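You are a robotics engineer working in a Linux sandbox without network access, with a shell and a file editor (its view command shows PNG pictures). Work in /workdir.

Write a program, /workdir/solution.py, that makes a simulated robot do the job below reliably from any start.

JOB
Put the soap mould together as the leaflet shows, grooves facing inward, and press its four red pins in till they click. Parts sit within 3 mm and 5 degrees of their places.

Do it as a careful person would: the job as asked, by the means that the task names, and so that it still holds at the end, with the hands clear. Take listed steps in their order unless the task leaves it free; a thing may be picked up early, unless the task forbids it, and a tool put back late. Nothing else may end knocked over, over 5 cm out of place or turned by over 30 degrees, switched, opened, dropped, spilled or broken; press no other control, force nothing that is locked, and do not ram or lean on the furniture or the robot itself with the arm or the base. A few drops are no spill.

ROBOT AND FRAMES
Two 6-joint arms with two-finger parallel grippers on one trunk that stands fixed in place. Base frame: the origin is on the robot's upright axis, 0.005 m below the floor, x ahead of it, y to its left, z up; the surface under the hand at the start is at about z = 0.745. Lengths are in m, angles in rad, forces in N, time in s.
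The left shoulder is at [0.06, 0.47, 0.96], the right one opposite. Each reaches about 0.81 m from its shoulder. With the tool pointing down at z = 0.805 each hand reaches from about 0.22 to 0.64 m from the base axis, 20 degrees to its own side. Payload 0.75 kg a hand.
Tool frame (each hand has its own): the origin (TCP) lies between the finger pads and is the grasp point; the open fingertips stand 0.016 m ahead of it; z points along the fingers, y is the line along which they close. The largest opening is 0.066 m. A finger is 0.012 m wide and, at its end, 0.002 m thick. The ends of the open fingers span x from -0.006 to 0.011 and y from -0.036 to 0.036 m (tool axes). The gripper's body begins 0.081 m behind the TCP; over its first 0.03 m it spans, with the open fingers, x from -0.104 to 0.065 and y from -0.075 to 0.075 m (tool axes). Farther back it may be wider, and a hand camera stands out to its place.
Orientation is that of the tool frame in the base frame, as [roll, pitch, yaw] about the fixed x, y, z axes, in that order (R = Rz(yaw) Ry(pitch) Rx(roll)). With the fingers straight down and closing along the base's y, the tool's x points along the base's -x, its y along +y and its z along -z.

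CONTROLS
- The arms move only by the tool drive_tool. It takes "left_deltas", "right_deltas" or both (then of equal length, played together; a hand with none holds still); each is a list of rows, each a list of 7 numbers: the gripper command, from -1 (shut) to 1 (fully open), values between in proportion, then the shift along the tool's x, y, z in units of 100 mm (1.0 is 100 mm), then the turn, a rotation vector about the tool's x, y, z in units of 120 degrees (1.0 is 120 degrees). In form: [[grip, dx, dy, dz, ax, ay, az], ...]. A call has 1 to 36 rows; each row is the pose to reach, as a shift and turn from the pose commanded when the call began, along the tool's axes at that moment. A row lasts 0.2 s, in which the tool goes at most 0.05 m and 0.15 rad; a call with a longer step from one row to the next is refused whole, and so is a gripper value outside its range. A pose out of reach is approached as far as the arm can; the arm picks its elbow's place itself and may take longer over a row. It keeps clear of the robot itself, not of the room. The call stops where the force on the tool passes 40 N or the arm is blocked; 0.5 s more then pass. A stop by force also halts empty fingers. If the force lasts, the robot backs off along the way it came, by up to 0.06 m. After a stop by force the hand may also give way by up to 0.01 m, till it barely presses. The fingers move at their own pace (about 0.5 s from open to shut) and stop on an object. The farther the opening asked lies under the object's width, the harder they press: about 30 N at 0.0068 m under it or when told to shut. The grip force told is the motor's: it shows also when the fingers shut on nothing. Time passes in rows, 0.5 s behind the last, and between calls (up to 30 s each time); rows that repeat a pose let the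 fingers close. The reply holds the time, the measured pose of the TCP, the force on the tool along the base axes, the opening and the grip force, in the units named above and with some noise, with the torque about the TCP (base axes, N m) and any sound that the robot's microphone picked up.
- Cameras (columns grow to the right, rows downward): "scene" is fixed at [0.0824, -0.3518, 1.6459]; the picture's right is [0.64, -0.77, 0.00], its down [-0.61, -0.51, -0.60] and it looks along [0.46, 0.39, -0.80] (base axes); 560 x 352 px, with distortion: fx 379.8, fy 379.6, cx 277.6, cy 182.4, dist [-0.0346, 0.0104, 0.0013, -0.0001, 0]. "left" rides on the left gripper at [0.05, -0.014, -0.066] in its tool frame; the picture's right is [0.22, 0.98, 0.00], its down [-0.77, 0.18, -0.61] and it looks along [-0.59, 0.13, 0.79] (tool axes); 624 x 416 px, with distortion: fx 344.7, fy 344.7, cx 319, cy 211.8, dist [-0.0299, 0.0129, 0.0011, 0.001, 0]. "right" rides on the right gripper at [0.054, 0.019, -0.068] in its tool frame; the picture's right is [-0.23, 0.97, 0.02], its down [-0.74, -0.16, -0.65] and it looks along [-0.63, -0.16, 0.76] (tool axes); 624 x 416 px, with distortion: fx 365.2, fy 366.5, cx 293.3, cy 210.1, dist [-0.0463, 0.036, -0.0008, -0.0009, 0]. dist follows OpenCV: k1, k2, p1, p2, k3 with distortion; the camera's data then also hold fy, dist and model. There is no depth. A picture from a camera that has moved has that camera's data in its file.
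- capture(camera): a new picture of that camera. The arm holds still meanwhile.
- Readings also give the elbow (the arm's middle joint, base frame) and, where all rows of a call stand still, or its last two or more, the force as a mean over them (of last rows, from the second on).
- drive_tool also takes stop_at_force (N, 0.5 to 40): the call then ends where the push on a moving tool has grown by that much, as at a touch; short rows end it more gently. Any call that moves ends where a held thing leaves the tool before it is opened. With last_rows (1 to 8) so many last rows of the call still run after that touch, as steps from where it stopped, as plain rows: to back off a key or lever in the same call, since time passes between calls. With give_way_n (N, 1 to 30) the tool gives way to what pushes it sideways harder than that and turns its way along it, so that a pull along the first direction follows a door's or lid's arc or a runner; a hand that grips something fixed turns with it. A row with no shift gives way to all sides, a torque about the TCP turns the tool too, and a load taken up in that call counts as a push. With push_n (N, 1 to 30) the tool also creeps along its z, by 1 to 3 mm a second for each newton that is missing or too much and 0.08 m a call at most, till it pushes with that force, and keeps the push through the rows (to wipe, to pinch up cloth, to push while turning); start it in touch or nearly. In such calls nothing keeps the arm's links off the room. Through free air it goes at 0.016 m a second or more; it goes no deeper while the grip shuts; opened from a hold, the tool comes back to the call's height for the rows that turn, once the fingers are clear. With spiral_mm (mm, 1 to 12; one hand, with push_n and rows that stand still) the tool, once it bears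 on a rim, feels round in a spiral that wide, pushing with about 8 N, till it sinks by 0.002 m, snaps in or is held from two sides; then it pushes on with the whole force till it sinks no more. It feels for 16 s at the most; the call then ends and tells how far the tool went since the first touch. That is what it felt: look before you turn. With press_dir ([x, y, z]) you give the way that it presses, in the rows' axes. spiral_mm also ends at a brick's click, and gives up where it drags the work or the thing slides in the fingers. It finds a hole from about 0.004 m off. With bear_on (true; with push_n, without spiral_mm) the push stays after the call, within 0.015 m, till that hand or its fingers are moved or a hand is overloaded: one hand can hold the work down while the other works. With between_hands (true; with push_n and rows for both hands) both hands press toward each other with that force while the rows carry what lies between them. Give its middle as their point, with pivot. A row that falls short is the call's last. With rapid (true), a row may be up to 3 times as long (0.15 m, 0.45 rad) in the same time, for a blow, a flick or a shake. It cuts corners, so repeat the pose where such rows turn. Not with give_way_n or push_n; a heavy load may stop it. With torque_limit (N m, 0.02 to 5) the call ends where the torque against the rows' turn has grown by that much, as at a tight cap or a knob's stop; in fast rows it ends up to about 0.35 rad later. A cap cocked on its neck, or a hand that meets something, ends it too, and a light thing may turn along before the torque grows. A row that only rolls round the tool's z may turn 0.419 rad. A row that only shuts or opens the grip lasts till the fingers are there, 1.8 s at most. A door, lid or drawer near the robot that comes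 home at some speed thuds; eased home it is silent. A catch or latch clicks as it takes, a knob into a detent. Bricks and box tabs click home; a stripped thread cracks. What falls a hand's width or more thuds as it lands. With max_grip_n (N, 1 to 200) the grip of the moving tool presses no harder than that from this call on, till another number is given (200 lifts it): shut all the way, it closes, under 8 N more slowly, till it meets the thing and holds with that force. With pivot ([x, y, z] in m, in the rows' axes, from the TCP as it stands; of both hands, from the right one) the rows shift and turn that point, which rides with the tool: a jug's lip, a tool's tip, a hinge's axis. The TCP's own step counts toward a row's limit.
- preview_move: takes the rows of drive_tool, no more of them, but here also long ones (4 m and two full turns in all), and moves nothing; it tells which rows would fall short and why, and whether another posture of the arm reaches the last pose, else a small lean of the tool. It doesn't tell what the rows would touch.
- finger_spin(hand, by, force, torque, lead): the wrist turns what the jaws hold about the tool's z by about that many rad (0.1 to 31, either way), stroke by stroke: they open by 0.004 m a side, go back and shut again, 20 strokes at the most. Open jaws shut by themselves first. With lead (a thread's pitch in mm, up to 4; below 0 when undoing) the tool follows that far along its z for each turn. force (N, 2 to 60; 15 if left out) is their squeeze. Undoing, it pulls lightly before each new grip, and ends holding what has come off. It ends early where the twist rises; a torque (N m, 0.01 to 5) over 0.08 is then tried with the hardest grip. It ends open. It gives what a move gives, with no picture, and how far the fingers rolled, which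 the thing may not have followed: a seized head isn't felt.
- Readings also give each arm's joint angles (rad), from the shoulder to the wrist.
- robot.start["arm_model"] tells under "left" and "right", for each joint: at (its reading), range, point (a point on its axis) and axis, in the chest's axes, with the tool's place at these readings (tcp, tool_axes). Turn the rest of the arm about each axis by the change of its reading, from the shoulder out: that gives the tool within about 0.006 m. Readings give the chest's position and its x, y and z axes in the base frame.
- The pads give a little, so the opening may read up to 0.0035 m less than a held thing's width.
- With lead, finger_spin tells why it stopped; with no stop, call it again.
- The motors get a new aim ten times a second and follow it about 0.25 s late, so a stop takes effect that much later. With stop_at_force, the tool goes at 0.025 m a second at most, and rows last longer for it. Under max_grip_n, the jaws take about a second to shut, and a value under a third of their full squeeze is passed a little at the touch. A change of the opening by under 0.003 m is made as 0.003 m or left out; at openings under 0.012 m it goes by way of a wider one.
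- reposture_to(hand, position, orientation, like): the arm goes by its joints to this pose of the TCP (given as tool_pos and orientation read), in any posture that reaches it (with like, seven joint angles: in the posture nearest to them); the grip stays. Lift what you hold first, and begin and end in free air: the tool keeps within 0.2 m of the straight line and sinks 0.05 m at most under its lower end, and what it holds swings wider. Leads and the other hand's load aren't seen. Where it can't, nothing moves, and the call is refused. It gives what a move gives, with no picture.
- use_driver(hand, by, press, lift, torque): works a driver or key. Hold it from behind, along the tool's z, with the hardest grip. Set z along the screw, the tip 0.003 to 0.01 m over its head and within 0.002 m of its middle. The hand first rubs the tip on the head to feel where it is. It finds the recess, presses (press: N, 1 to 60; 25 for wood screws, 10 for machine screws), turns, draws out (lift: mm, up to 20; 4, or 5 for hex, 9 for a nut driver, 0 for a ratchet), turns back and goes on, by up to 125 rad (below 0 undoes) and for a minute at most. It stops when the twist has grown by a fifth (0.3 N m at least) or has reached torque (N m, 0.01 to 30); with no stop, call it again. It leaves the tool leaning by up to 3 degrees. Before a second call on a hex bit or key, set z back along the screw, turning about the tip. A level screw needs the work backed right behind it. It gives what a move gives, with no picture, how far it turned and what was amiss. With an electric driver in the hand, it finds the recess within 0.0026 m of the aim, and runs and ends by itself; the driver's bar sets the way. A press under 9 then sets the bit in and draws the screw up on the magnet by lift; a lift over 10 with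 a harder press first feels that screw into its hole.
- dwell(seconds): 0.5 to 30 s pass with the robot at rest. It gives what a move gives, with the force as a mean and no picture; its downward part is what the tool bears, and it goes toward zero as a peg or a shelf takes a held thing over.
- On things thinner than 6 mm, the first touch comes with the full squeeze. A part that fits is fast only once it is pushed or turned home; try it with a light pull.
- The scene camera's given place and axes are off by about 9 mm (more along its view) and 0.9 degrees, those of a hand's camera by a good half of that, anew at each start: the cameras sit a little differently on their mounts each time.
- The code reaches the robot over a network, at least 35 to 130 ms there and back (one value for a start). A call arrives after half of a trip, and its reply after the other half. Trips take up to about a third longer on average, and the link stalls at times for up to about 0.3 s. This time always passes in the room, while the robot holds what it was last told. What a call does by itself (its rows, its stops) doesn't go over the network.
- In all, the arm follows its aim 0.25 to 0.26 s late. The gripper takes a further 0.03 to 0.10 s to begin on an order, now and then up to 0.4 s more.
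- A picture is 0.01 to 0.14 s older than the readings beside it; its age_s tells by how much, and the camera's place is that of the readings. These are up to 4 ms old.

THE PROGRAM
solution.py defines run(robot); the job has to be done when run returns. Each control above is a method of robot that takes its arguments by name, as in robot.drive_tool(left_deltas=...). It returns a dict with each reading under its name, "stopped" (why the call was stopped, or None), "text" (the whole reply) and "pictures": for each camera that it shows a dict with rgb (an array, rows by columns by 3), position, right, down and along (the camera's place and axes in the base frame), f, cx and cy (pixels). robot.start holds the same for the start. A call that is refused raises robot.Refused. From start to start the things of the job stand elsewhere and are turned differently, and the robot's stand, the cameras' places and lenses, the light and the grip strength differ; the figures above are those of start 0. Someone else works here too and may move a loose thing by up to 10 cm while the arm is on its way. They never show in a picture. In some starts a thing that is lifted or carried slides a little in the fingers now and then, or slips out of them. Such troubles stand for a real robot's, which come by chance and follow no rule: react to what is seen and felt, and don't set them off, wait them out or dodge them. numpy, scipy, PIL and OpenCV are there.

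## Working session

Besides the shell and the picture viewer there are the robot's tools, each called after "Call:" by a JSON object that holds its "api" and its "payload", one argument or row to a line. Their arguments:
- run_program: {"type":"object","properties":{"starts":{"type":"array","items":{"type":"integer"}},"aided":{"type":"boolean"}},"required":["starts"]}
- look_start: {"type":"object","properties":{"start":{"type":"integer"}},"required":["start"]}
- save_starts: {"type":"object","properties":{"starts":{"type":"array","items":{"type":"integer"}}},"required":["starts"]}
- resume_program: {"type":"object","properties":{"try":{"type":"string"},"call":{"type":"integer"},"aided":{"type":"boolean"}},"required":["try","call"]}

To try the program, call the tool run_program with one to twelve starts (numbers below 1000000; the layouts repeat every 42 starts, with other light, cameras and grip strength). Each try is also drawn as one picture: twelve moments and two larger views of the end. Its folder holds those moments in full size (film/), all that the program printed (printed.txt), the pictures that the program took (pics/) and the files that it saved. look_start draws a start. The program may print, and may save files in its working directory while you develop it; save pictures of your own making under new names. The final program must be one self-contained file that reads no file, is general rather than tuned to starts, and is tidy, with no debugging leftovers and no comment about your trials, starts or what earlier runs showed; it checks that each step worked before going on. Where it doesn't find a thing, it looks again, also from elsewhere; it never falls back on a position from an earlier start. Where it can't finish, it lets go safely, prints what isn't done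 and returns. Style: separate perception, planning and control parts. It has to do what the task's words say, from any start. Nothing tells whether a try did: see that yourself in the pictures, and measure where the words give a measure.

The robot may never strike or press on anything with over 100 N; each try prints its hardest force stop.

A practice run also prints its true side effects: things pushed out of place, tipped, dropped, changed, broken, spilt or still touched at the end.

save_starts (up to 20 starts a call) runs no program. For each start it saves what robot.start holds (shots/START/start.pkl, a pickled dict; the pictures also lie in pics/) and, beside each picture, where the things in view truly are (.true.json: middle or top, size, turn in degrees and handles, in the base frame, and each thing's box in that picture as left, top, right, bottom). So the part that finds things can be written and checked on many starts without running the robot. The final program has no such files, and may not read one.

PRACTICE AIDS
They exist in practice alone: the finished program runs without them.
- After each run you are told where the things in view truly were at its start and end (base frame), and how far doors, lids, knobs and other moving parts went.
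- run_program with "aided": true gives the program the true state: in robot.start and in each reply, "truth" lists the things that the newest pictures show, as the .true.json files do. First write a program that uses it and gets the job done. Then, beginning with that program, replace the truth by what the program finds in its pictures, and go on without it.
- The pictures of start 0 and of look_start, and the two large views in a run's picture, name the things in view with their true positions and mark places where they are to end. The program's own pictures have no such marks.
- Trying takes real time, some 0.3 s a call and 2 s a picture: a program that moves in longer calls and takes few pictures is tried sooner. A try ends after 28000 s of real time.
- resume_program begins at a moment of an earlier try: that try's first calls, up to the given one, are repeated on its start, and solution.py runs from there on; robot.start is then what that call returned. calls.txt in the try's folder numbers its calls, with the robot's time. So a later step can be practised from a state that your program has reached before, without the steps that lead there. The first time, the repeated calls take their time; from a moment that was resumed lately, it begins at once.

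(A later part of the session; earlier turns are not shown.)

Call:
{"api": "run_program", "payload": {
  "starts": [5,6,12,18,19,3,2,7,8,10,16,57],
  "aided": true
}}

```text
start 5: the program ran to its end; ended at 1534 s after 1196 calls; force stops 0; side effects: none; picture: runs/029_start5/film.png
truly, at the start (base frame, m): long mould wall middle [0.555, 0.402, 0.763], turned 161.0 degrees; short mould wall middle [0.631, 0.137, 0.763], turned 156.0 degrees; long mould wall middle [0.581, 0.212, 0.763], turned -3.0 degrees; short mould wall middle [0.64, 0.28, 0.763], turned 152.0 degrees; long divider middle [0.523, -0.255, 0.77], turned -45.0 degrees; long divider middle [0.502, -0.276, 0.77], turned 135.0 degrees; short divider middle [0.482, -0.297, 0.77], turned 135.0 degrees; short divider middle [0.461, -0.317, 0.77], turned 135.0 degrees; short divider middle [0.44, -0.338, 0.77], turned 135.0 degrees; short divider middle [0.419, -0.359, 0.77], turned -44.0 degrees; locking pin middle [0.301, -0.061, 0.749], turned 127.0 degrees; locking pin middle [0.399, 0.199, 0.749], turned -110.0 degrees; locking pin middle [0.303, -0.163, 0.75], turned 118.0 degrees; locking pin middle [0.309, -0.275, 0.75], turned -138.0 degrees; pin block middle [0.336, -0.039, 0.759], turned -100.0 degrees; divider holder middle [0.471, -0.307, 0.752], turned -135.0 degrees
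truly, at the end (base frame, m): long mould wall middle [0.588, -0.042, 0.781], turned 76.0 degrees; short mould wall middle [0.478, -0.134, 0.781], turned -14.0 degrees; long mould wall middle [0.424, -0.001, 0.781], turned -104.0 degrees; short mould wall middle [0.535, 0.092, 0.781], turned 166.0 degrees; long divider middle [0.481, -0.016, 0.784], turned -104.0 degrees; long divider middle [0.532, -0.028, 0.784], turned -104.0 degrees; short divider middle [0.512, -0.001, 0.784], turned -14.0 degrees; short divider middle [0.501, -0.043, 0.784], turned -14.0 degrees; short divider middle [0.49, -0.085, 0.784], turned -14.0 degrees; short divider middle [0.523, 0.042, 0.784], turned 166.0 degrees; locking pin middle [0.559, -0.155, 0.786], turned -95.0 degrees; locking pin middle [0.616, 0.072, 0.786], turned 92.0 degrees; locking pin middle [0.452, 0.113, 0.786], turned -162.0 degrees; locking pin middle [0.395, -0.114, 0.786], turned -74.0 degrees; divider holder middle [0.469, -0.311, 0.752], turned -134.0 degrees
Setback: the long wall does not sit in its place.
Not done: 1 of the short walls are not in place.

start 6: the program ran to its end; ended at 1315 s after 1077 calls; force stops 1, the hardest at 40 N; side effects: none; picture: runs/029_start6/film.png
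truly, at the start (base frame, m): long mould wall middle [0.437, 0.296, 0.753], turned -8.0 degrees; short mould wall middle [0.481, 0.39, 0.753], turned -149.0 degrees; long mould wall middle [0.434, 0.238, 0.753], turned -14.0 degrees; short mould wall middle [0.48, 0.113, 0.753], turned -7.0 degrees; long divider middle [0.393, -0.284, 0.76], turned 136.0 degrees; long divider middle [0.373, -0.304, 0.76], turned 136.0 degrees; short divider middle [0.354, -0.325, 0.76], turned 136.0 degrees; short divider middle [0.334, -0.345, 0.76], turned 136.0 degrees; short divider middle [0.315, -0.366, 0.76], turned 136.0 degrees; short divider middle [0.295, -0.386, 0.76], turned 136.0 degrees; locking pin middle [0.257, 0.098, 0.74], turned -102.0 degrees; locking pin middle [0.199, -0.244, 0.74], turned -156.0 degrees; locking pin middle [0.29, 0.183, 0.74], turned -171.0 degrees; locking pin middle [0.209, -0.009, 0.74], turned -171.0 degrees; pin block middle [0.248, -0.027, 0.75], turned -101.0 degrees; mould base middle [0.41, -0.059, 0.743], turned -101.0 degrees
truly, at the end (base frame, m): long mould wall middle [0.33, -0.042, 0.77], turned -101.0 degrees; short mould wall middle [0.389, -0.169, 0.77], turned -11.0 degrees; long mould wall middle [0.49, -0.074, 0.77], turned 79.0 degrees; short mould wall middle [0.432, 0.052, 0.77], turned 169.0 degrees; long divider middle [0.435, -0.063, 0.773], turned 79.0 degrees; long divider middle [0.386, -0.053, 0.773], turned 79.0 degrees; short divider middle [0.406, -0.079, 0.773], turned -11.0 degrees; short divider middle [0.398, -0.121, 0.773], turned 169.0 degrees; short divider middle [0.423, 0.005, 0.773], turned -11.0 degrees; short divider middle [0.414, -0.037, 0.773], turned -11.0 degrees; locking pin middle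 [0.511, 0.036, 0.775], turned 83.0 degrees; locking pin middle [0.468, -0.184, 0.775], turned 163.0 degrees; locking pin middle [0.351, 0.067, 0.775], turned -179.0 degrees; locking pin middle [0.309, -0.153, 0.775], turned 106.0 degrees; divider holder middle [0.342, -0.337, 0.742], turned -132.0 degrees
The mould is put together and its pins are pressed home.

start 12: the program ran to its end; ended at 915 s after 681 calls; force stops 0; side effects: none; picture: runs/029_start12/film.png
truly, at the start (base frame, m): long mould wall middle [0.5, 0.268, 0.76], turned -6.0 degrees; short mould wall middle [0.569, 0.393, 0.76], turned 166.0 degrees; long mould wall middle [0.501, 0.207, 0.76], turned -1.0 degrees; short mould wall middle [0.58, 0.308, 0.76], turned -12.0 degrees; long divider middle [0.372, -0.251, 0.766], turned 176.0 degrees; long divider middle [0.37, -0.279, 0.766], turned 176.0 degrees; short divider middle [0.368, -0.307, 0.766], turned 176.0 degrees; short divider middle [0.366, -0.335, 0.766], turned 176.0 degrees; short divider middle [0.364, -0.363, 0.766], turned 176.0 degrees; short divider middle [0.362, -0.391, 0.766], turned 176.0 degrees; locking pin middle [0.209, -0.046, 0.747], turned -24.0 degrees; locking pin middle [0.456, 0.16, 0.747], turned 140.0 degrees; locking pin middle [0.252, -0.126, 0.746], turned -113.0 degrees; locking pin middle [0.237, -0.192, 0.747], turned -42.0 degrees; pin block middle [0.269, 0.026, 0.755], turned -95.0 degrees; mould base middle [0.428, -0.024, 0.75], turned -103.0 degrees
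truly, at the end (base frame, m): long mould wall middle [0.506, -0.042, 0.777], turned 77.0 degrees; short mould wall middle [0.453, 0.084, 0.777], turned 167.0 degrees; long mould wall middle [0.35, -0.006, 0.777], turned -103.0 degrees; short mould wall middle [0.403, -0.133, 0.777], turned -13.0 degrees; long divider middle [0.372, -0.251, 0.766], turned 176.0 degrees; long divider middle [0.37, -0.279, 0.766], turned 176.0 degrees; short divider middle [0.368, -0.307, 0.766], turned 176.0 degrees; short divider middle [0.366, -0.335, 0.766], turned 176.0 degrees; short divider middle [0.364, -0.363, 0.766], turned 176.0 degrees; short divider middle [0.362, -0.391, 0.766], turned 176.0 degrees; locking pin middle [0.209, -0.046, 0.747], turned -25.0 degrees; locking pin middle [0.531, 0.066, 0.781], turned 167.0 degrees; locking pin middle [0.481, -0.15, 0.781], turned 126.0 degrees; locking pin middle [0.375, 0.102, 0.781], turned 47.0 degrees; divider holder middle [0.367, -0.321, 0.749], turned -94.0 degrees
Setback: there is no way to put in a pin.
Setback: there is no way to put in a pin.
Setback: there is no way to put in a pin.
Setback: there is no way to put in a pin.
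Not done: 1 of the pins are not in place.
Not done: 2 of the long dividers are not in place.
Not done: 4 of the short dividers are not in place.

start 18: the program ran to its end; ended at 766 s after 522 calls; force stops 0; side effects: none; picture: runs/029_start18/film.png
truly, at the start (base frame, m): long mould wall middle [0.476, 0.254, 0.76], turned 7.0 degrees; short mould wall middle [0.386, 0.383, 0.76], turned -167.0 degrees; long mould wall middle [0.506, 0.44, 0.76], turned -29.0 degrees; short mould wall middle [0.496, 0.298, 0.76], turned -178.0 degrees; long divider middle [0.602, -0.193, 0.766], turned 141.0 degrees; long divider middle [0.584, -0.216, 0.766], turned 141.0 degrees; short divider middle [0.565, -0.239, 0.766], turned 141.0 degrees; short divider middle [0.547, -0.262, 0.766], turned 141.0 degrees; short divider middle [0.529, -0.285, 0.766], turned 141.0 degrees; short divider middle [0.51, -0.308, 0.766], turned 141.0 degrees; locking pin middle [0.355, -0.096, 0.746], turned -54.0 degrees; locking pin middle [0.407, -0.202, 0.746], turned -142.0 degrees; locking pin middle [0.348, -0.143, 0.746], turned -102.0 degrees; locking pin middle [0.316, -0.008, 0.746], turned 142.0 degrees; pin block middle [0.354, 0.039, 0.756], turned -83.0 degrees; mould base middle [0.524, 0.062, 0.75], turned -81.0 degrees
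truly, at the end (base frame, m): long mould wall middle [0.43, 0.045, 0.778], turned -77.0 degrees; short mould wall middle [0.549, -0.23, 0.812], turned -149.0 degrees; long mould wall middle [0.681, -0.284, 0.791], turned 122.0 degrees; short mould wall middle [0.667, -0.421, 0.763], turned 29.0 degrees; long divider middle [0.606, -0.193, 0.773], turned 141.0 degrees; long divider middle [0.584, -0.216, 0.766], turned 141.0 degrees; short divider middle [0.565, -0.239, 0.766], turned 141.0 degrees; short divider middle [0.547, -0.262, 0.766], turned 141.0 degrees; short divider middle [0.529, -0.285, 0.766], turned 141.0 degrees; short divider middle [0.512, -0.306, 0.766], turned 141.0 degrees; locking pin middle [0.355, -0.096, 0.746], turned -54.0 degrees; locking pin middle [0.407, -0.202, 0.746], turned -142.0 degrees; locking pin middle [0.348, -0.143, 0.746], turned -102.0 degrees; locking pin middle [0.316, -0.008, 0.746], turned 142.0 degrees; divider holder middle [0.556, -0.25, 0.748], turned -129.0 degrees
Setback: the long wall slipped out of the left hand.
Setback: the long wall does not sit in its place.
Setback: the mould is not where it was.
Setback: the mould is not to be found.
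Setback: the mould is not to be found.
Setback: the mould is not to be found.
Not done: 1 of the long walls are not in place.
Not done: 1 of the short walls are not in place.
Not done: 4 of the pins are not in place.
Not done: 2 of the long dividers are not in place.
Not done: 4 of the short dividers are not in place.

start 19: the program ran to its end; ended at 1327 s after 1074 calls; force stops 0; side effects: none; picture: runs/029_start19/film.png
truly, at the start (base frame, m): long mould wall middle [0.454, 0.204, 0.757], turned -4.0 degrees; short mould wall middle [0.47, 0.245, 0.757], turned 175.0 degrees; long mould wall middle [0.509, 0.3, 0.757], turned -179.0 degrees; short mould wall middle [0.537, 0.39, 0.757], turned -163.0 degrees; long divider middle [0.494, -0.235, 0.763], turned -168.0 degrees; long divider middle [0.499, -0.263, 0.763], turned -168.0 degrees; short divider middle [0.505, -0.291, 0.763], turned -168.0 degrees; short divider middle [0.511, -0.319, 0.763], turned -168.0 degrees; short divider middle [0.517, -0.346, 0.763], turned -168.0 degrees; short divider middle [0.523, -0.374, 0.763], turned 12.0 degrees; locking pin middle [0.259, 0.193, 0.743], turned 169.0 degrees; locking pin middle [0.339, 0.36, 0.743], turned 51.0 degrees; locking pin middle [0.325, 0.162, 0.743], turned 103.0 degrees; locking pin middle [0.332, -0.317, 0.743], turned 167.0 degrees; pin block middle [0.288, -0.034, 0.752], turned -90.0 degrees; mould base middle [0.479, -0.011, 0.747], turned -84.0 degrees
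truly, at the end (base frame, m): long mould wall middle [0.398, -0.019, 0.774], turned -84.0 degrees; short mould wall middle [0.468, 0.101, 0.774], turned -174.0 degrees; long mould wall middle [0.56, -0.003, 0.774], turned 96.0 degrees; short mould wall middle [0.49, -0.123, 0.774], turned 6.0 degrees; long divider middle [0.505, -0.009, 0.776], turned -84.0 degrees; long divider middle [0.455, -0.014, 0.776], turned -84.0 degrees; short divider middle [0.474, 0.052, 0.776], turned -174.0 degrees; short divider middle [0.486, -0.074, 0.776], turned 6.0 degrees; short divider middle [0.482, -0.032, 0.776], turned 6.0 degrees; short divider middle [0.478, 0.011, 0.776], turned -174.0 degrees; locking pin middle [0.549, 0.11, 0.778], turned 121.0 degrees; locking pin middle [0.387, 0.094, 0.778], turned 63.0 degrees; locking pin middle [0.409, -0.131, 0.778], turned 151.0 degrees; locking pin middle [0.571, -0.115, 0.778], turned -126.0 degrees; divider holder middle [0.509, -0.307, 0.745], turned -79.0 degrees
The mould is put together and its pins are pressed home.

start 3: the program ran to its end; ended at 582 s after 437 calls; force stops 0; side effects: none; picture: runs/029_start3/film.png
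truly, at the start (base frame, m): long mould wall middle [0.557, 0.395, 0.766], turned 19.0 degrees; short mould wall middle [0.418, 0.311, 0.766], turned 14.0 degrees; long mould wall middle [0.521, 0.269, 0.766], turned 9.0 degrees; short mould wall middle [0.487, 0.466, 0.766], turned 6.0 degrees; long divider middle [0.563, -0.203, 0.772], turned -166.0 degrees; long divider middle [0.57, -0.231, 0.772], turned -166.0 degrees; short divider middle [0.577, -0.259, 0.772], turned -166.0 degrees; short divider middle [0.584, -0.288, 0.772], turned -166.0 degrees; short divider middle [0.591, -0.316, 0.772], turned -166.0 degrees; short divider middle [0.598, -0.344, 0.772], turned -166.0 degrees; locking pin middle [0.356, 0.192, 0.752], turned 93.0 degrees; locking pin middle [0.387, 0.224, 0.752], turned 53.0 degrees; locking pin middle [0.407, -0.258, 0.752], turned -147.0 degrees; locking pin middle [0.405, -0.089, 0.752], turned 94.0 degrees; pin block middle [0.363, -0.016, 0.761], turned -80.0 degrees; divider holder middle [0.581, -0.273, 0.754], turned -76.0 degrees
truly, at the end (base frame, m): long mould wall middle [0.484, -0.388, 0.752], turned -69.0 degrees; short mould wall middle [0.666, -0.413, 0.817], turned 32.0 degrees; long mould wall middle [0.681, -0.272, 0.796], turned 120.0 degrees; short mould wall middle [0.553, -0.215, 0.769], turned -150.0 degrees; long divider middle [0.589, -0.391, 0.772], turned -97.0 degrees; long divider middle [0.607, -0.388, 0.774], turned -98.0 degrees; short divider middle [0.634, -0.39, 0.772], turned -98.0 degrees; short divider middle [0.66, -0.395, 0.772], turned -97.0 degrees; short divider middle [0.694, -0.396, 0.779], turned -97.0 degrees; short divider middle [0.722, -0.403, 0.772], turned -97.0 degrees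; locking pin middle [0.356, 0.192, 0.752], turned 93.0 degrees; locking pin middle [0.387, 0.224, 0.752], turned 53.0 degrees; locking pin middle [0.407, -0.258, 0.752], turned -147.0 degrees; locking pin middle [0.405, -0.089, 0.752], turned 94.0 degrees; divider holder middle [0.648, -0.393, 0.754], turned -7.0 degrees
Setback: the mould is not where it was.
Setback: the mould is not to be found.
Setback: the mould is not to be found.
Setback: the short wall is not where it was.
Not done: 1 of the long walls are not in place.
Not done: 2 of the short walls are not in place.
Not done: 4 of the pins are not in place.
Not done: 2 of the long dividers are not in place.
Not done: 4 of the short dividers are not in place.

start 2: the program ran to its end; ended at 480 s after 342 calls; force stops 0; side effects: none; picture: runs/029_start2/film.png
truly, at the start (base frame, m): long mould wall middle [0.409, 0.272, 0.768], turned 8.0 degrees; short mould wall middle [0.324, 0.483, 0.768], turned -148.0 degrees; long mould wall middle [0.416, 0.333, 0.768], turned -1.0 degrees; short mould wall middle [0.246, 0.247, 0.768], turned -80.0 degrees; long divider middle [0.591, -0.102, 0.775], turned 1.0 degrees; long divider middle [0.591, -0.131, 0.775], turned -179.0 degrees; short divider middle [0.592, -0.161, 0.775], turned -179.0 degrees; short divider middle [0.593, -0.19, 0.775], turned -179.0 degrees; short divider middle [0.593, -0.22, 0.775], turned -180.0 degrees; short divider middle [0.594, -0.249, 0.775], turned -179.0 degrees; locking pin middle [0.376, -0.151, 0.754], turned -87.0 degrees; locking pin middle [0.245, 0.094, 0.754], turned -140.0 degrees; locking pin middle [0.412, -0.169, 0.754], turned 76.0 degrees; locking pin middle [0.383, 0.238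, 0.754], turned 74.0 degrees; pin block middle [0.299, 0.044, 0.764], turned -76.0 degrees; mould base middle [0.459, 0.083, 0.758], turned -76.0 degrees
truly, at the end (base frame, m): long mould wall middle [0.681, -0.288, 0.817], turned 61.0 degrees; short mould wall middle [0.666, -0.147, 0.797], turned 151.0 degrees; long mould wall middle [0.535, -0.207, 0.77], turned -121.0 degrees; short mould wall middle [0.552, -0.35, 0.805], turned -29.0 degrees; long divider middle [0.666, -0.192, 0.775], turned 3.0 degrees; long divider middle [0.652, -0.221, 0.775], turned -178.0 degrees; short divider middle [0.653, -0.251, 0.775], turned -178.0 degrees; short divider middle [0.654, -0.281, 0.775], turned -178.0 degrees; short divider middle [0.655, -0.31, 0.775], turned -178.0 degrees; short divider middle [0.656, -0.34, 0.775], turned -178.0 degrees; locking pin middle [0.376, -0.151, 0.754], turned -87.0 degrees; locking pin middle [0.245, 0.094, 0.754], turned -140.0 degrees; locking pin middle [0.412, -0.169, 0.754], turned 76.0 degrees; locking pin middle [0.383, 0.238, 0.754], turned 74.0 degrees
Setback: the mould is not where it was.
Setback: the mould is not to be found.
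Setback: the mould is not to be found.
Setback: the mould is not to be found.
Not done: 1 of the short walls are not in place.
Not done: 4 of the pins are not in place.
Not done: 2 of the long dividers are not in place.
Not done: 4 of the short dividers are not in place.

start 7: the program ran to its end; ended at 1424 s after 1087 calls; force stops 0; side effects: none; picture: runs/029_start7/film.png
truly, at the start (base frame, m): long mould wall middle [0.485, 0.362, 0.77], turned -4.0 degrees; short mould wall middle [0.481, 0.254, 0.77], turned 14.0 degrees; long mould wall middle [0.485, 0.308, 0.77], turned 3.0 degrees; short mould wall middle [0.561, 0.524, 0.77], turned 76.0 degrees; long divider middle [0.536, -0.181, 0.776], turned 143.0 degrees; long divider middle [0.518, -0.205, 0.776], turned 143.0 degrees; short divider middle [0.5, -0.228, 0.776], turned 143.0 degrees; short divider middle [0.482, -0.252, 0.776], turned 143.0 degrees; short divider middle [0.465, -0.275, 0.776], turned 143.0 degrees; short divider middle [0.447, -0.299, 0.776], turned 143.0 degrees; locking pin middle [0.311, 0.294, 0.756], turned -72.0 degrees; locking pin middle [0.313, 0.195, 0.756], turned -162.0 degrees; locking pin middle [0.326, -0.039, 0.756], turned -70.0 degrees; locking pin middle [0.369, -0.183, 0.756], turned -138.0 degrees; pin block middle [0.313, 0.059, 0.765], turned -91.0 degrees; divider holder middle [0.491, -0.24, 0.758], turned -127.0 degrees
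truly, at the end (base frame, m): long mould wall middle [0.563, 0.055, 0.788], turned 89.0 degrees; short mould wall middle [0.481, 0.173, 0.788], turned 179.0 degrees; long mould wall middle [0.394, 0.057, 0.788], turned -91.0 degrees; short mould wall middle [0.477, -0.061, 0.788], turned -1.0 degrees; long divider middle [0.453, 0.056, 0.79], turned -91.0 degrees; long divider middle [0.505, 0.055, 0.79], turned -91.0 degrees; short divider middle [0.48, 0.078, 0.79], turned -1.0 degrees; short divider middle [0.479, 0.034, 0.79], turned -1.0 degrees; short divider middle [0.481, 0.122, 0.79], turned -1.0 degrees; short divider middle [0.478, -0.01, 0.79], turned 179.0 degrees; locking pin middle [0.565, 0.172, 0.792], turned 98.0 degrees; locking pin middle [0.396, 0.175, 0.792], turned -125.0 degrees; locking pin middle [0.392, -0.059, 0.792], turned 148.0 degrees; locking pin middle [0.561, -0.062, 0.792], turned -116.0 degrees; divider holder middle [0.49, -0.241, 0.758], turned -128.0 degrees; pin block middle [0.286, 0.071, 0.765], turned -90.0 degrees
Setback: the left hand met something.
The mould is put together and its pins are pressed home.

start 8: the program ran to its end; ended at 1524 s after 1204 calls; force stops 0; side effects: none; picture: runs/029_start8/film.png
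truly, at the start (base frame, m): long mould wall middle [0.451, 0.496, 0.757], turned 178.0 degrees; short mould wall middle [0.45, 0.304, 0.757], turned 14.0 degrees; long mould wall middle [0.4, 0.351, 0.757], turned 13.0 degrees; short mould wall middle [0.514, 0.438, 0.757], turned 12.0 degrees; long divider middle [0.565, -0.198, 0.763], turned 147.0 degrees; long divider middle [0.55, -0.221, 0.763], turned 147.0 degrees; short divider middle [0.535, -0.245, 0.763], turned 147.0 degrees; short divider middle [0.52, -0.268, 0.763], turned 147.0 degrees; short divider middle [0.504, -0.291, 0.763], turned 147.0 degrees; short divider middle [0.489, -0.315, 0.763], turned 147.0 degrees; locking pin middle [0.427, -0.09, 0.744], turned -118.0 degrees; locking pin middle [0.351, -0.245, 0.744], turned 68.0 degrees; locking pin middle [0.364, -0.185, 0.744], turned -67.0 degrees; mould base middle [0.461, 0.075, 0.748], turned -89.0 degrees; pin block middle [0.29, 0.064, 0.753], turned -87.0 degrees; divider holder middle [0.527, -0.256, 0.746], turned -123.0 degrees
truly, at the end (base frame, m): long mould wall middle [0.381, 0.073, 0.774], turned -89.0 degrees; short mould wall middle [0.463, -0.036, 0.774], turned 1.0 degrees; long mould wall middle [0.542, 0.076, 0.774], turned 91.0 degrees; short mould wall middle [0.46, 0.186, 0.774], turned -179.0 degrees; long divider middle [0.438, 0.074, 0.777], turned -89.0 degrees; long divider middle [0.487, 0.075, 0.777], turned -89.0 degrees; short divider middle [0.462, 0.053, 0.777], turned 1.0 degrees; short divider middle [0.462, 0.095, 0.777], turned 1.0 degrees; short divider middle [0.461, 0.137, 0.777], turned 1.0 degrees; short divider middle [0.463, 0.012, 0.777], turned -179.0 degrees; locking pin middle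 [0.38, 0.185, 0.779], turned 131.0 degrees; locking pin middle [0.383, -0.037, 0.778], turned 177.0 degrees; locking pin middle [0.543, -0.035, 0.778], turned -121.0 degrees; locking pin middle [0.54, 0.187, 0.779], turned 104.0 degrees; divider holder middle [0.526, -0.257, 0.746], turned -123.0 degrees; pin block middle [0.29, 0.064, 0.753], turned -87.0 degrees
The mould is put together and its pins are pressed home.

start 10: the program ran to its end; ended at 1453 s after 1480 calls; force stops 0; side effects: none; picture: runs/029_start10/film.png
truly, at the start (base frame, m): long mould wall middle [0.418, 0.32, 0.771], turned 5.0 degrees; short mould wall middle [0.35, 0.467, 0.771], turned -177.0 degrees; long mould wall middle [0.364, 0.582, 0.771], turned 0.0 degrees; short mould wall middle [0.456, 0.412, 0.771], turned 36.0 degrees; long divider middle [0.474, -0.067, 0.778], turned -165.0 degrees; long divider middle [0.482, -0.096, 0.778], turned -165.0 degrees; short divider middle [0.489, -0.124, 0.778], turned -165.0 degrees; short divider middle [0.496, -0.152, 0.778], turned -165.0 degrees; short divider middle [0.504, -0.18, 0.778], turned -165.0 degrees; short divider middle [0.511, -0.208, 0.778], turned 15.0 degrees; locking pin middle [0.238, 0.296, 0.757], turned 56.0 degrees; locking pin middle [0.284, 0.202, 0.757], turned 142.0 degrees; locking pin middle [0.284, 0.26, 0.757], turned 68.0 degrees; locking pin middle [0.269, 0.362, 0.757], turned 167.0 degrees; divider holder middle [0.493, -0.138, 0.76], turned -75.0 degrees; pin block middle [0.287, 0.1, 0.766], turned -80.0 degrees
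truly, at the end (base frame, m): long mould wall middle [0.54, 0.147, 0.789], turned 104.0 degrees; short mould wall middle [0.346, 0.475, 0.771], turned 180.0 degrees; long mould wall middle [0.366, 0.116, 0.789], turned 101.0 degrees; short mould wall middle [0.612, 0.481, 0.771], turned -120.0 degrees; long divider middle [0.474, -0.067, 0.778], turned -165.0 degrees; long divider middle [0.482, -0.096, 0.778], turned -165.0 degrees; short divider middle [0.489, -0.124, 0.778], turned -165.0 degrees; short divider middle [0.496, -0.152, 0.778], turned -165.0 degrees; short divider middle [0.504, -0.18, 0.778], turned -165.0 degrees; short divider middle [0.511, -0.208, 0.778], turned 15.0 degrees; locking pin middle [0.238, 0.296, 0.757], turned 56.0 degrees; locking pin middle [0.284, 0.202, 0.757], turned 142.0 degrees; locking pin middle [0.284, 0.26, 0.757], turned 68.0 degrees; locking pin middle [0.269, 0.362, 0.757], turned 167.0 degrees; pin block middle [0.287, 0.1, 0.766], turned -80.0 degrees; mould base middle [0.448, 0.13, 0.761], turned -80.0 degrees
Setback: the long wall slipped out of the left hand.
Setback: the short wall slipped out of the left hand.
Setback: the short wall does not go in.
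Setback: the short wall does not go in.
Setback: there is no way to put in a long wall.
Not done: 1 of the long walls are not in place.
Not done: 2 of the short walls are not in place.
Not done: 4 of the pins are not in place.
Not done: 2 of the long dividers are not in place.
Not done: 4 of the short dividers are not in place.

start 16: the program ran to its end; ended at 1357 s after 1074 calls; force stops 0; side effects: none; picture: runs/029_start16/film.png
truly, at the start (base frame, m): long mould wall middle [0.544, 0.25, 0.768], turned 11.0 degrees; short mould wall middle [0.411, 0.481, 0.768], turned 15.0 degrees; long mould wall middle [0.396, 0.273, 0.768], turned -164.0 degrees; short mould wall middle [0.487, 0.352, 0.768], turned 1.0 degrees; long divider middle [0.549, -0.201, 0.774], turned -170.0 degrees; long divider middle [0.568, -0.227, 0.774], turned -171.0 degrees; short divider middle [0.559, -0.257, 0.774], turned -170.0 degrees; short divider middle [0.564, -0.286, 0.774], turned -170.0 degrees; short divider middle [0.569, -0.314, 0.774], turned -170.0 degrees; short divider middle [0.573, -0.342, 0.774], turned -170.0 degrees; locking pin middle [0.362, -0.037, 0.773], turned 145.0 degrees; locking pin middle [0.337, 0.161, 0.754], turned -83.0 degrees; locking pin middle [0.319, 0.099, 0.754], turned 126.0 degrees; locking pin middle [0.353, -0.147, 0.754], turned -46.0 degrees; pin block middle [0.329, -0.03, 0.763], turned -79.0 degrees; mould base middle [0.502, 0.026, 0.758], turned -81.0 degrees
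truly, at the end (base frame, m): long mould wall middle [0.422, 0.012, 0.785], turned -81.0 degrees; short mould wall middle [0.521, -0.086, 0.785], turned 9.0 degrees; long mould wall middle [0.584, 0.039, 0.785], turned 99.0 degrees; short mould wall middle [0.485, 0.137, 0.785], turned -171.0 degrees; long divider middle [0.478, 0.021, 0.787], turned -81.0 degrees; long divider middle [0.528, 0.03, 0.787], turned -81.0 degrees; short divider middle [0.493, 0.089, 0.787], turned 10.0 degrees; short divider middle [0.5, 0.046, 0.787], turned 9.0 degrees; short divider middle [0.506, 0.005, 0.787], turned -171.0 degrees; short divider middle [0.513, -0.038, 0.787], turned -171.0 degrees; locking pin middle [0.601, -0.073, 0.789], turned -23.0 degrees; locking pin middle [0.565, 0.15, 0.789], turned -162.0 degrees; locking pin middle [0.403, 0.124, 0.789], turned 41.0 degrees; locking pin middle [0.439, -0.099, 0.789], turned -68.0 degrees; divider holder middle [0.562, -0.274, 0.756], turned -81.0 degrees
Setback: the left arm finds no free way.
The mould is put together and its pins are pressed home.

start 57: the program ran to its end; ended at 1338 s after 1014 calls; force stops 0; side effects: none; picture: runs/029_start57/film.png
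truly, at the start (base frame, m): long mould wall middle [0.442, 0.136, 0.757], turned -12.0 degrees; short mould wall middle [0.439, 0.254, 0.757], turned -179.0 degrees; long mould wall middle [0.659, 0.182, 0.757], turned -14.0 degrees; short mould wall middle [0.612, 0.276, 0.757], turned -10.0 degrees; long divider middle [0.379, -0.3, 0.763], turned -162.0 degrees; long divider middle [0.388, -0.326, 0.763], turned -162.0 degrees; short divider middle [0.396, -0.353, 0.763], turned -162.0 degrees; short divider middle [0.405, -0.38, 0.763], turned -162.0 degrees; short divider middle [0.414, -0.407, 0.763], turned 18.0 degrees; short divider middle [0.423, -0.434, 0.763], turned -162.0 degrees; locking pin middle [0.255, 0.066, 0.744], turned 127.0 degrees; locking pin middle [0.428, 0.201, 0.744], turned -128.0 degrees; locking pin middle [0.225, -0.271, 0.744], turned -158.0 degrees; locking pin middle [0.298, 0.119, 0.744], turned -81.0 degrees; divider holder middle [0.401, -0.367, 0.746], turned -72.0 degrees; pin block middle [0.27, -0.011, 0.754], turned -104.0 degrees
truly, at the end (base frame, m): long mould wall middle [0.509, -0.07, 0.774], turned 76.0 degrees; short mould wall middle [0.458, 0.058, 0.774], turned 166.0 degrees; long mould wall middle [0.352, -0.031, 0.774], turned -104.0 degrees; short mould wall middle [0.404, -0.159, 0.774], turned -14.0 degrees; long divider middle [0.407, -0.045, 0.777], turned -104.0 degrees; long divider middle [0.455, -0.057, 0.777], turned 76.0 degrees; short divider middle [0.447, 0.011, 0.777], turned -14.0 degrees; short divider middle [0.426, -0.071, 0.777], turned -14.0 degrees; short divider middle [0.437, -0.03, 0.777], turned 166.0 degrees; short divider middle [0.416, -0.112, 0.777], turned -14.0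 degrees; locking pin middle [0.482, -0.178, 0.779], turned -39.0 degrees; locking pin middle [0.536, 0.039, 0.779], turned 115.0 degrees; locking pin middle [0.325, -0.139, 0.779], turned -64.0 degrees; locking pin middle [0.379, 0.078, 0.779], turned -161.0 degrees; divider holder middle [0.401, -0.367, 0.746], turned -72.0 degrees
Setback: the right arm was stopped on its way.
The mould is put together and its pins are pressed home.
```

```bash
cd /workdir && ls runs | tail -20 && df -h . | tail -1 && wc -l src/*.py && for s in 2 3 18 10 12; do echo == $s; grep -n SETBACK runs/029_start$s/notes.txt | cut -c1-200; done
```

```text
028_start1
028_start11
028_start13
028_start15
028_start17
028_start3
028_start4
028_start9
029_start10
029_start12
029_start16
029_start18
029_start19
029_start2
029_start3
029_start5
029_start57
029_start6
029_start7
029_start8
/dev/vda        252G   31G   51G  38% /
   113 src/a_geometry.py
   128 src/b_robot.py
   348 src/c_parts.py
   296 src/d_vision.py
   334 src/e_finding.py
   168 src/f_tracking.py
   176 src/g_planning.py
   443 src/h_routes.py
   229 src/i_driver.py
   405 src/j_skills.py
   188 src/k_job.py
  2828 total
== 2
422: 318  428.2 SETBACK the mould is not where it was
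428: 324  445.4 SETBACK the mould is not to be found
434: 330  456.7 SETBACK the mould is not to be found
440: 336  465.9 SETBACK the mould is not to be found
== 3
543: 411  527.1 SETBACK the mould is not where it was
549: 417  538.4 SETBACK the mould is not to be found
555: 423  551.9 SETBACK the mould is not to be found
577: 435  576.6 SETBACK the short wall is not where it was
== 18
42:  91  181.8 SETBACK the long wall slipped out of the left hand
218: 241  423.4 SETBACK the long wall does not sit in its place
636: 497  718.2 SETBACK the mould is not where it was
642: 504  729.8 SETBACK the mould is not to be found
648: 510  739.7 SETBACK the mould is not to be found
654: 516  749.5 SETBACK the mould is not to be found
== 10
43:  93  178.4 SETBACK the long wall slipped out of the left hand
210: 237  411.6 SETBACK the short wall slipped out of the left hand
1260: 816  863.9 SETBACK the short wall does not go in
2435:1463 1403.7 SETBACK the short wall does not go in
2447:1478 1430.2 SETBACK there is no way to put in a long wall
== 12
765: 589  767.9 SETBACK there is no way to put in a pin
793: 619  805.0 SETBACK there is no way to put in a pin
821: 649  855.5 SETBACK there is no way to put in a pin
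849: 679  900.9 SETBACK there is no way to put in a pin
```

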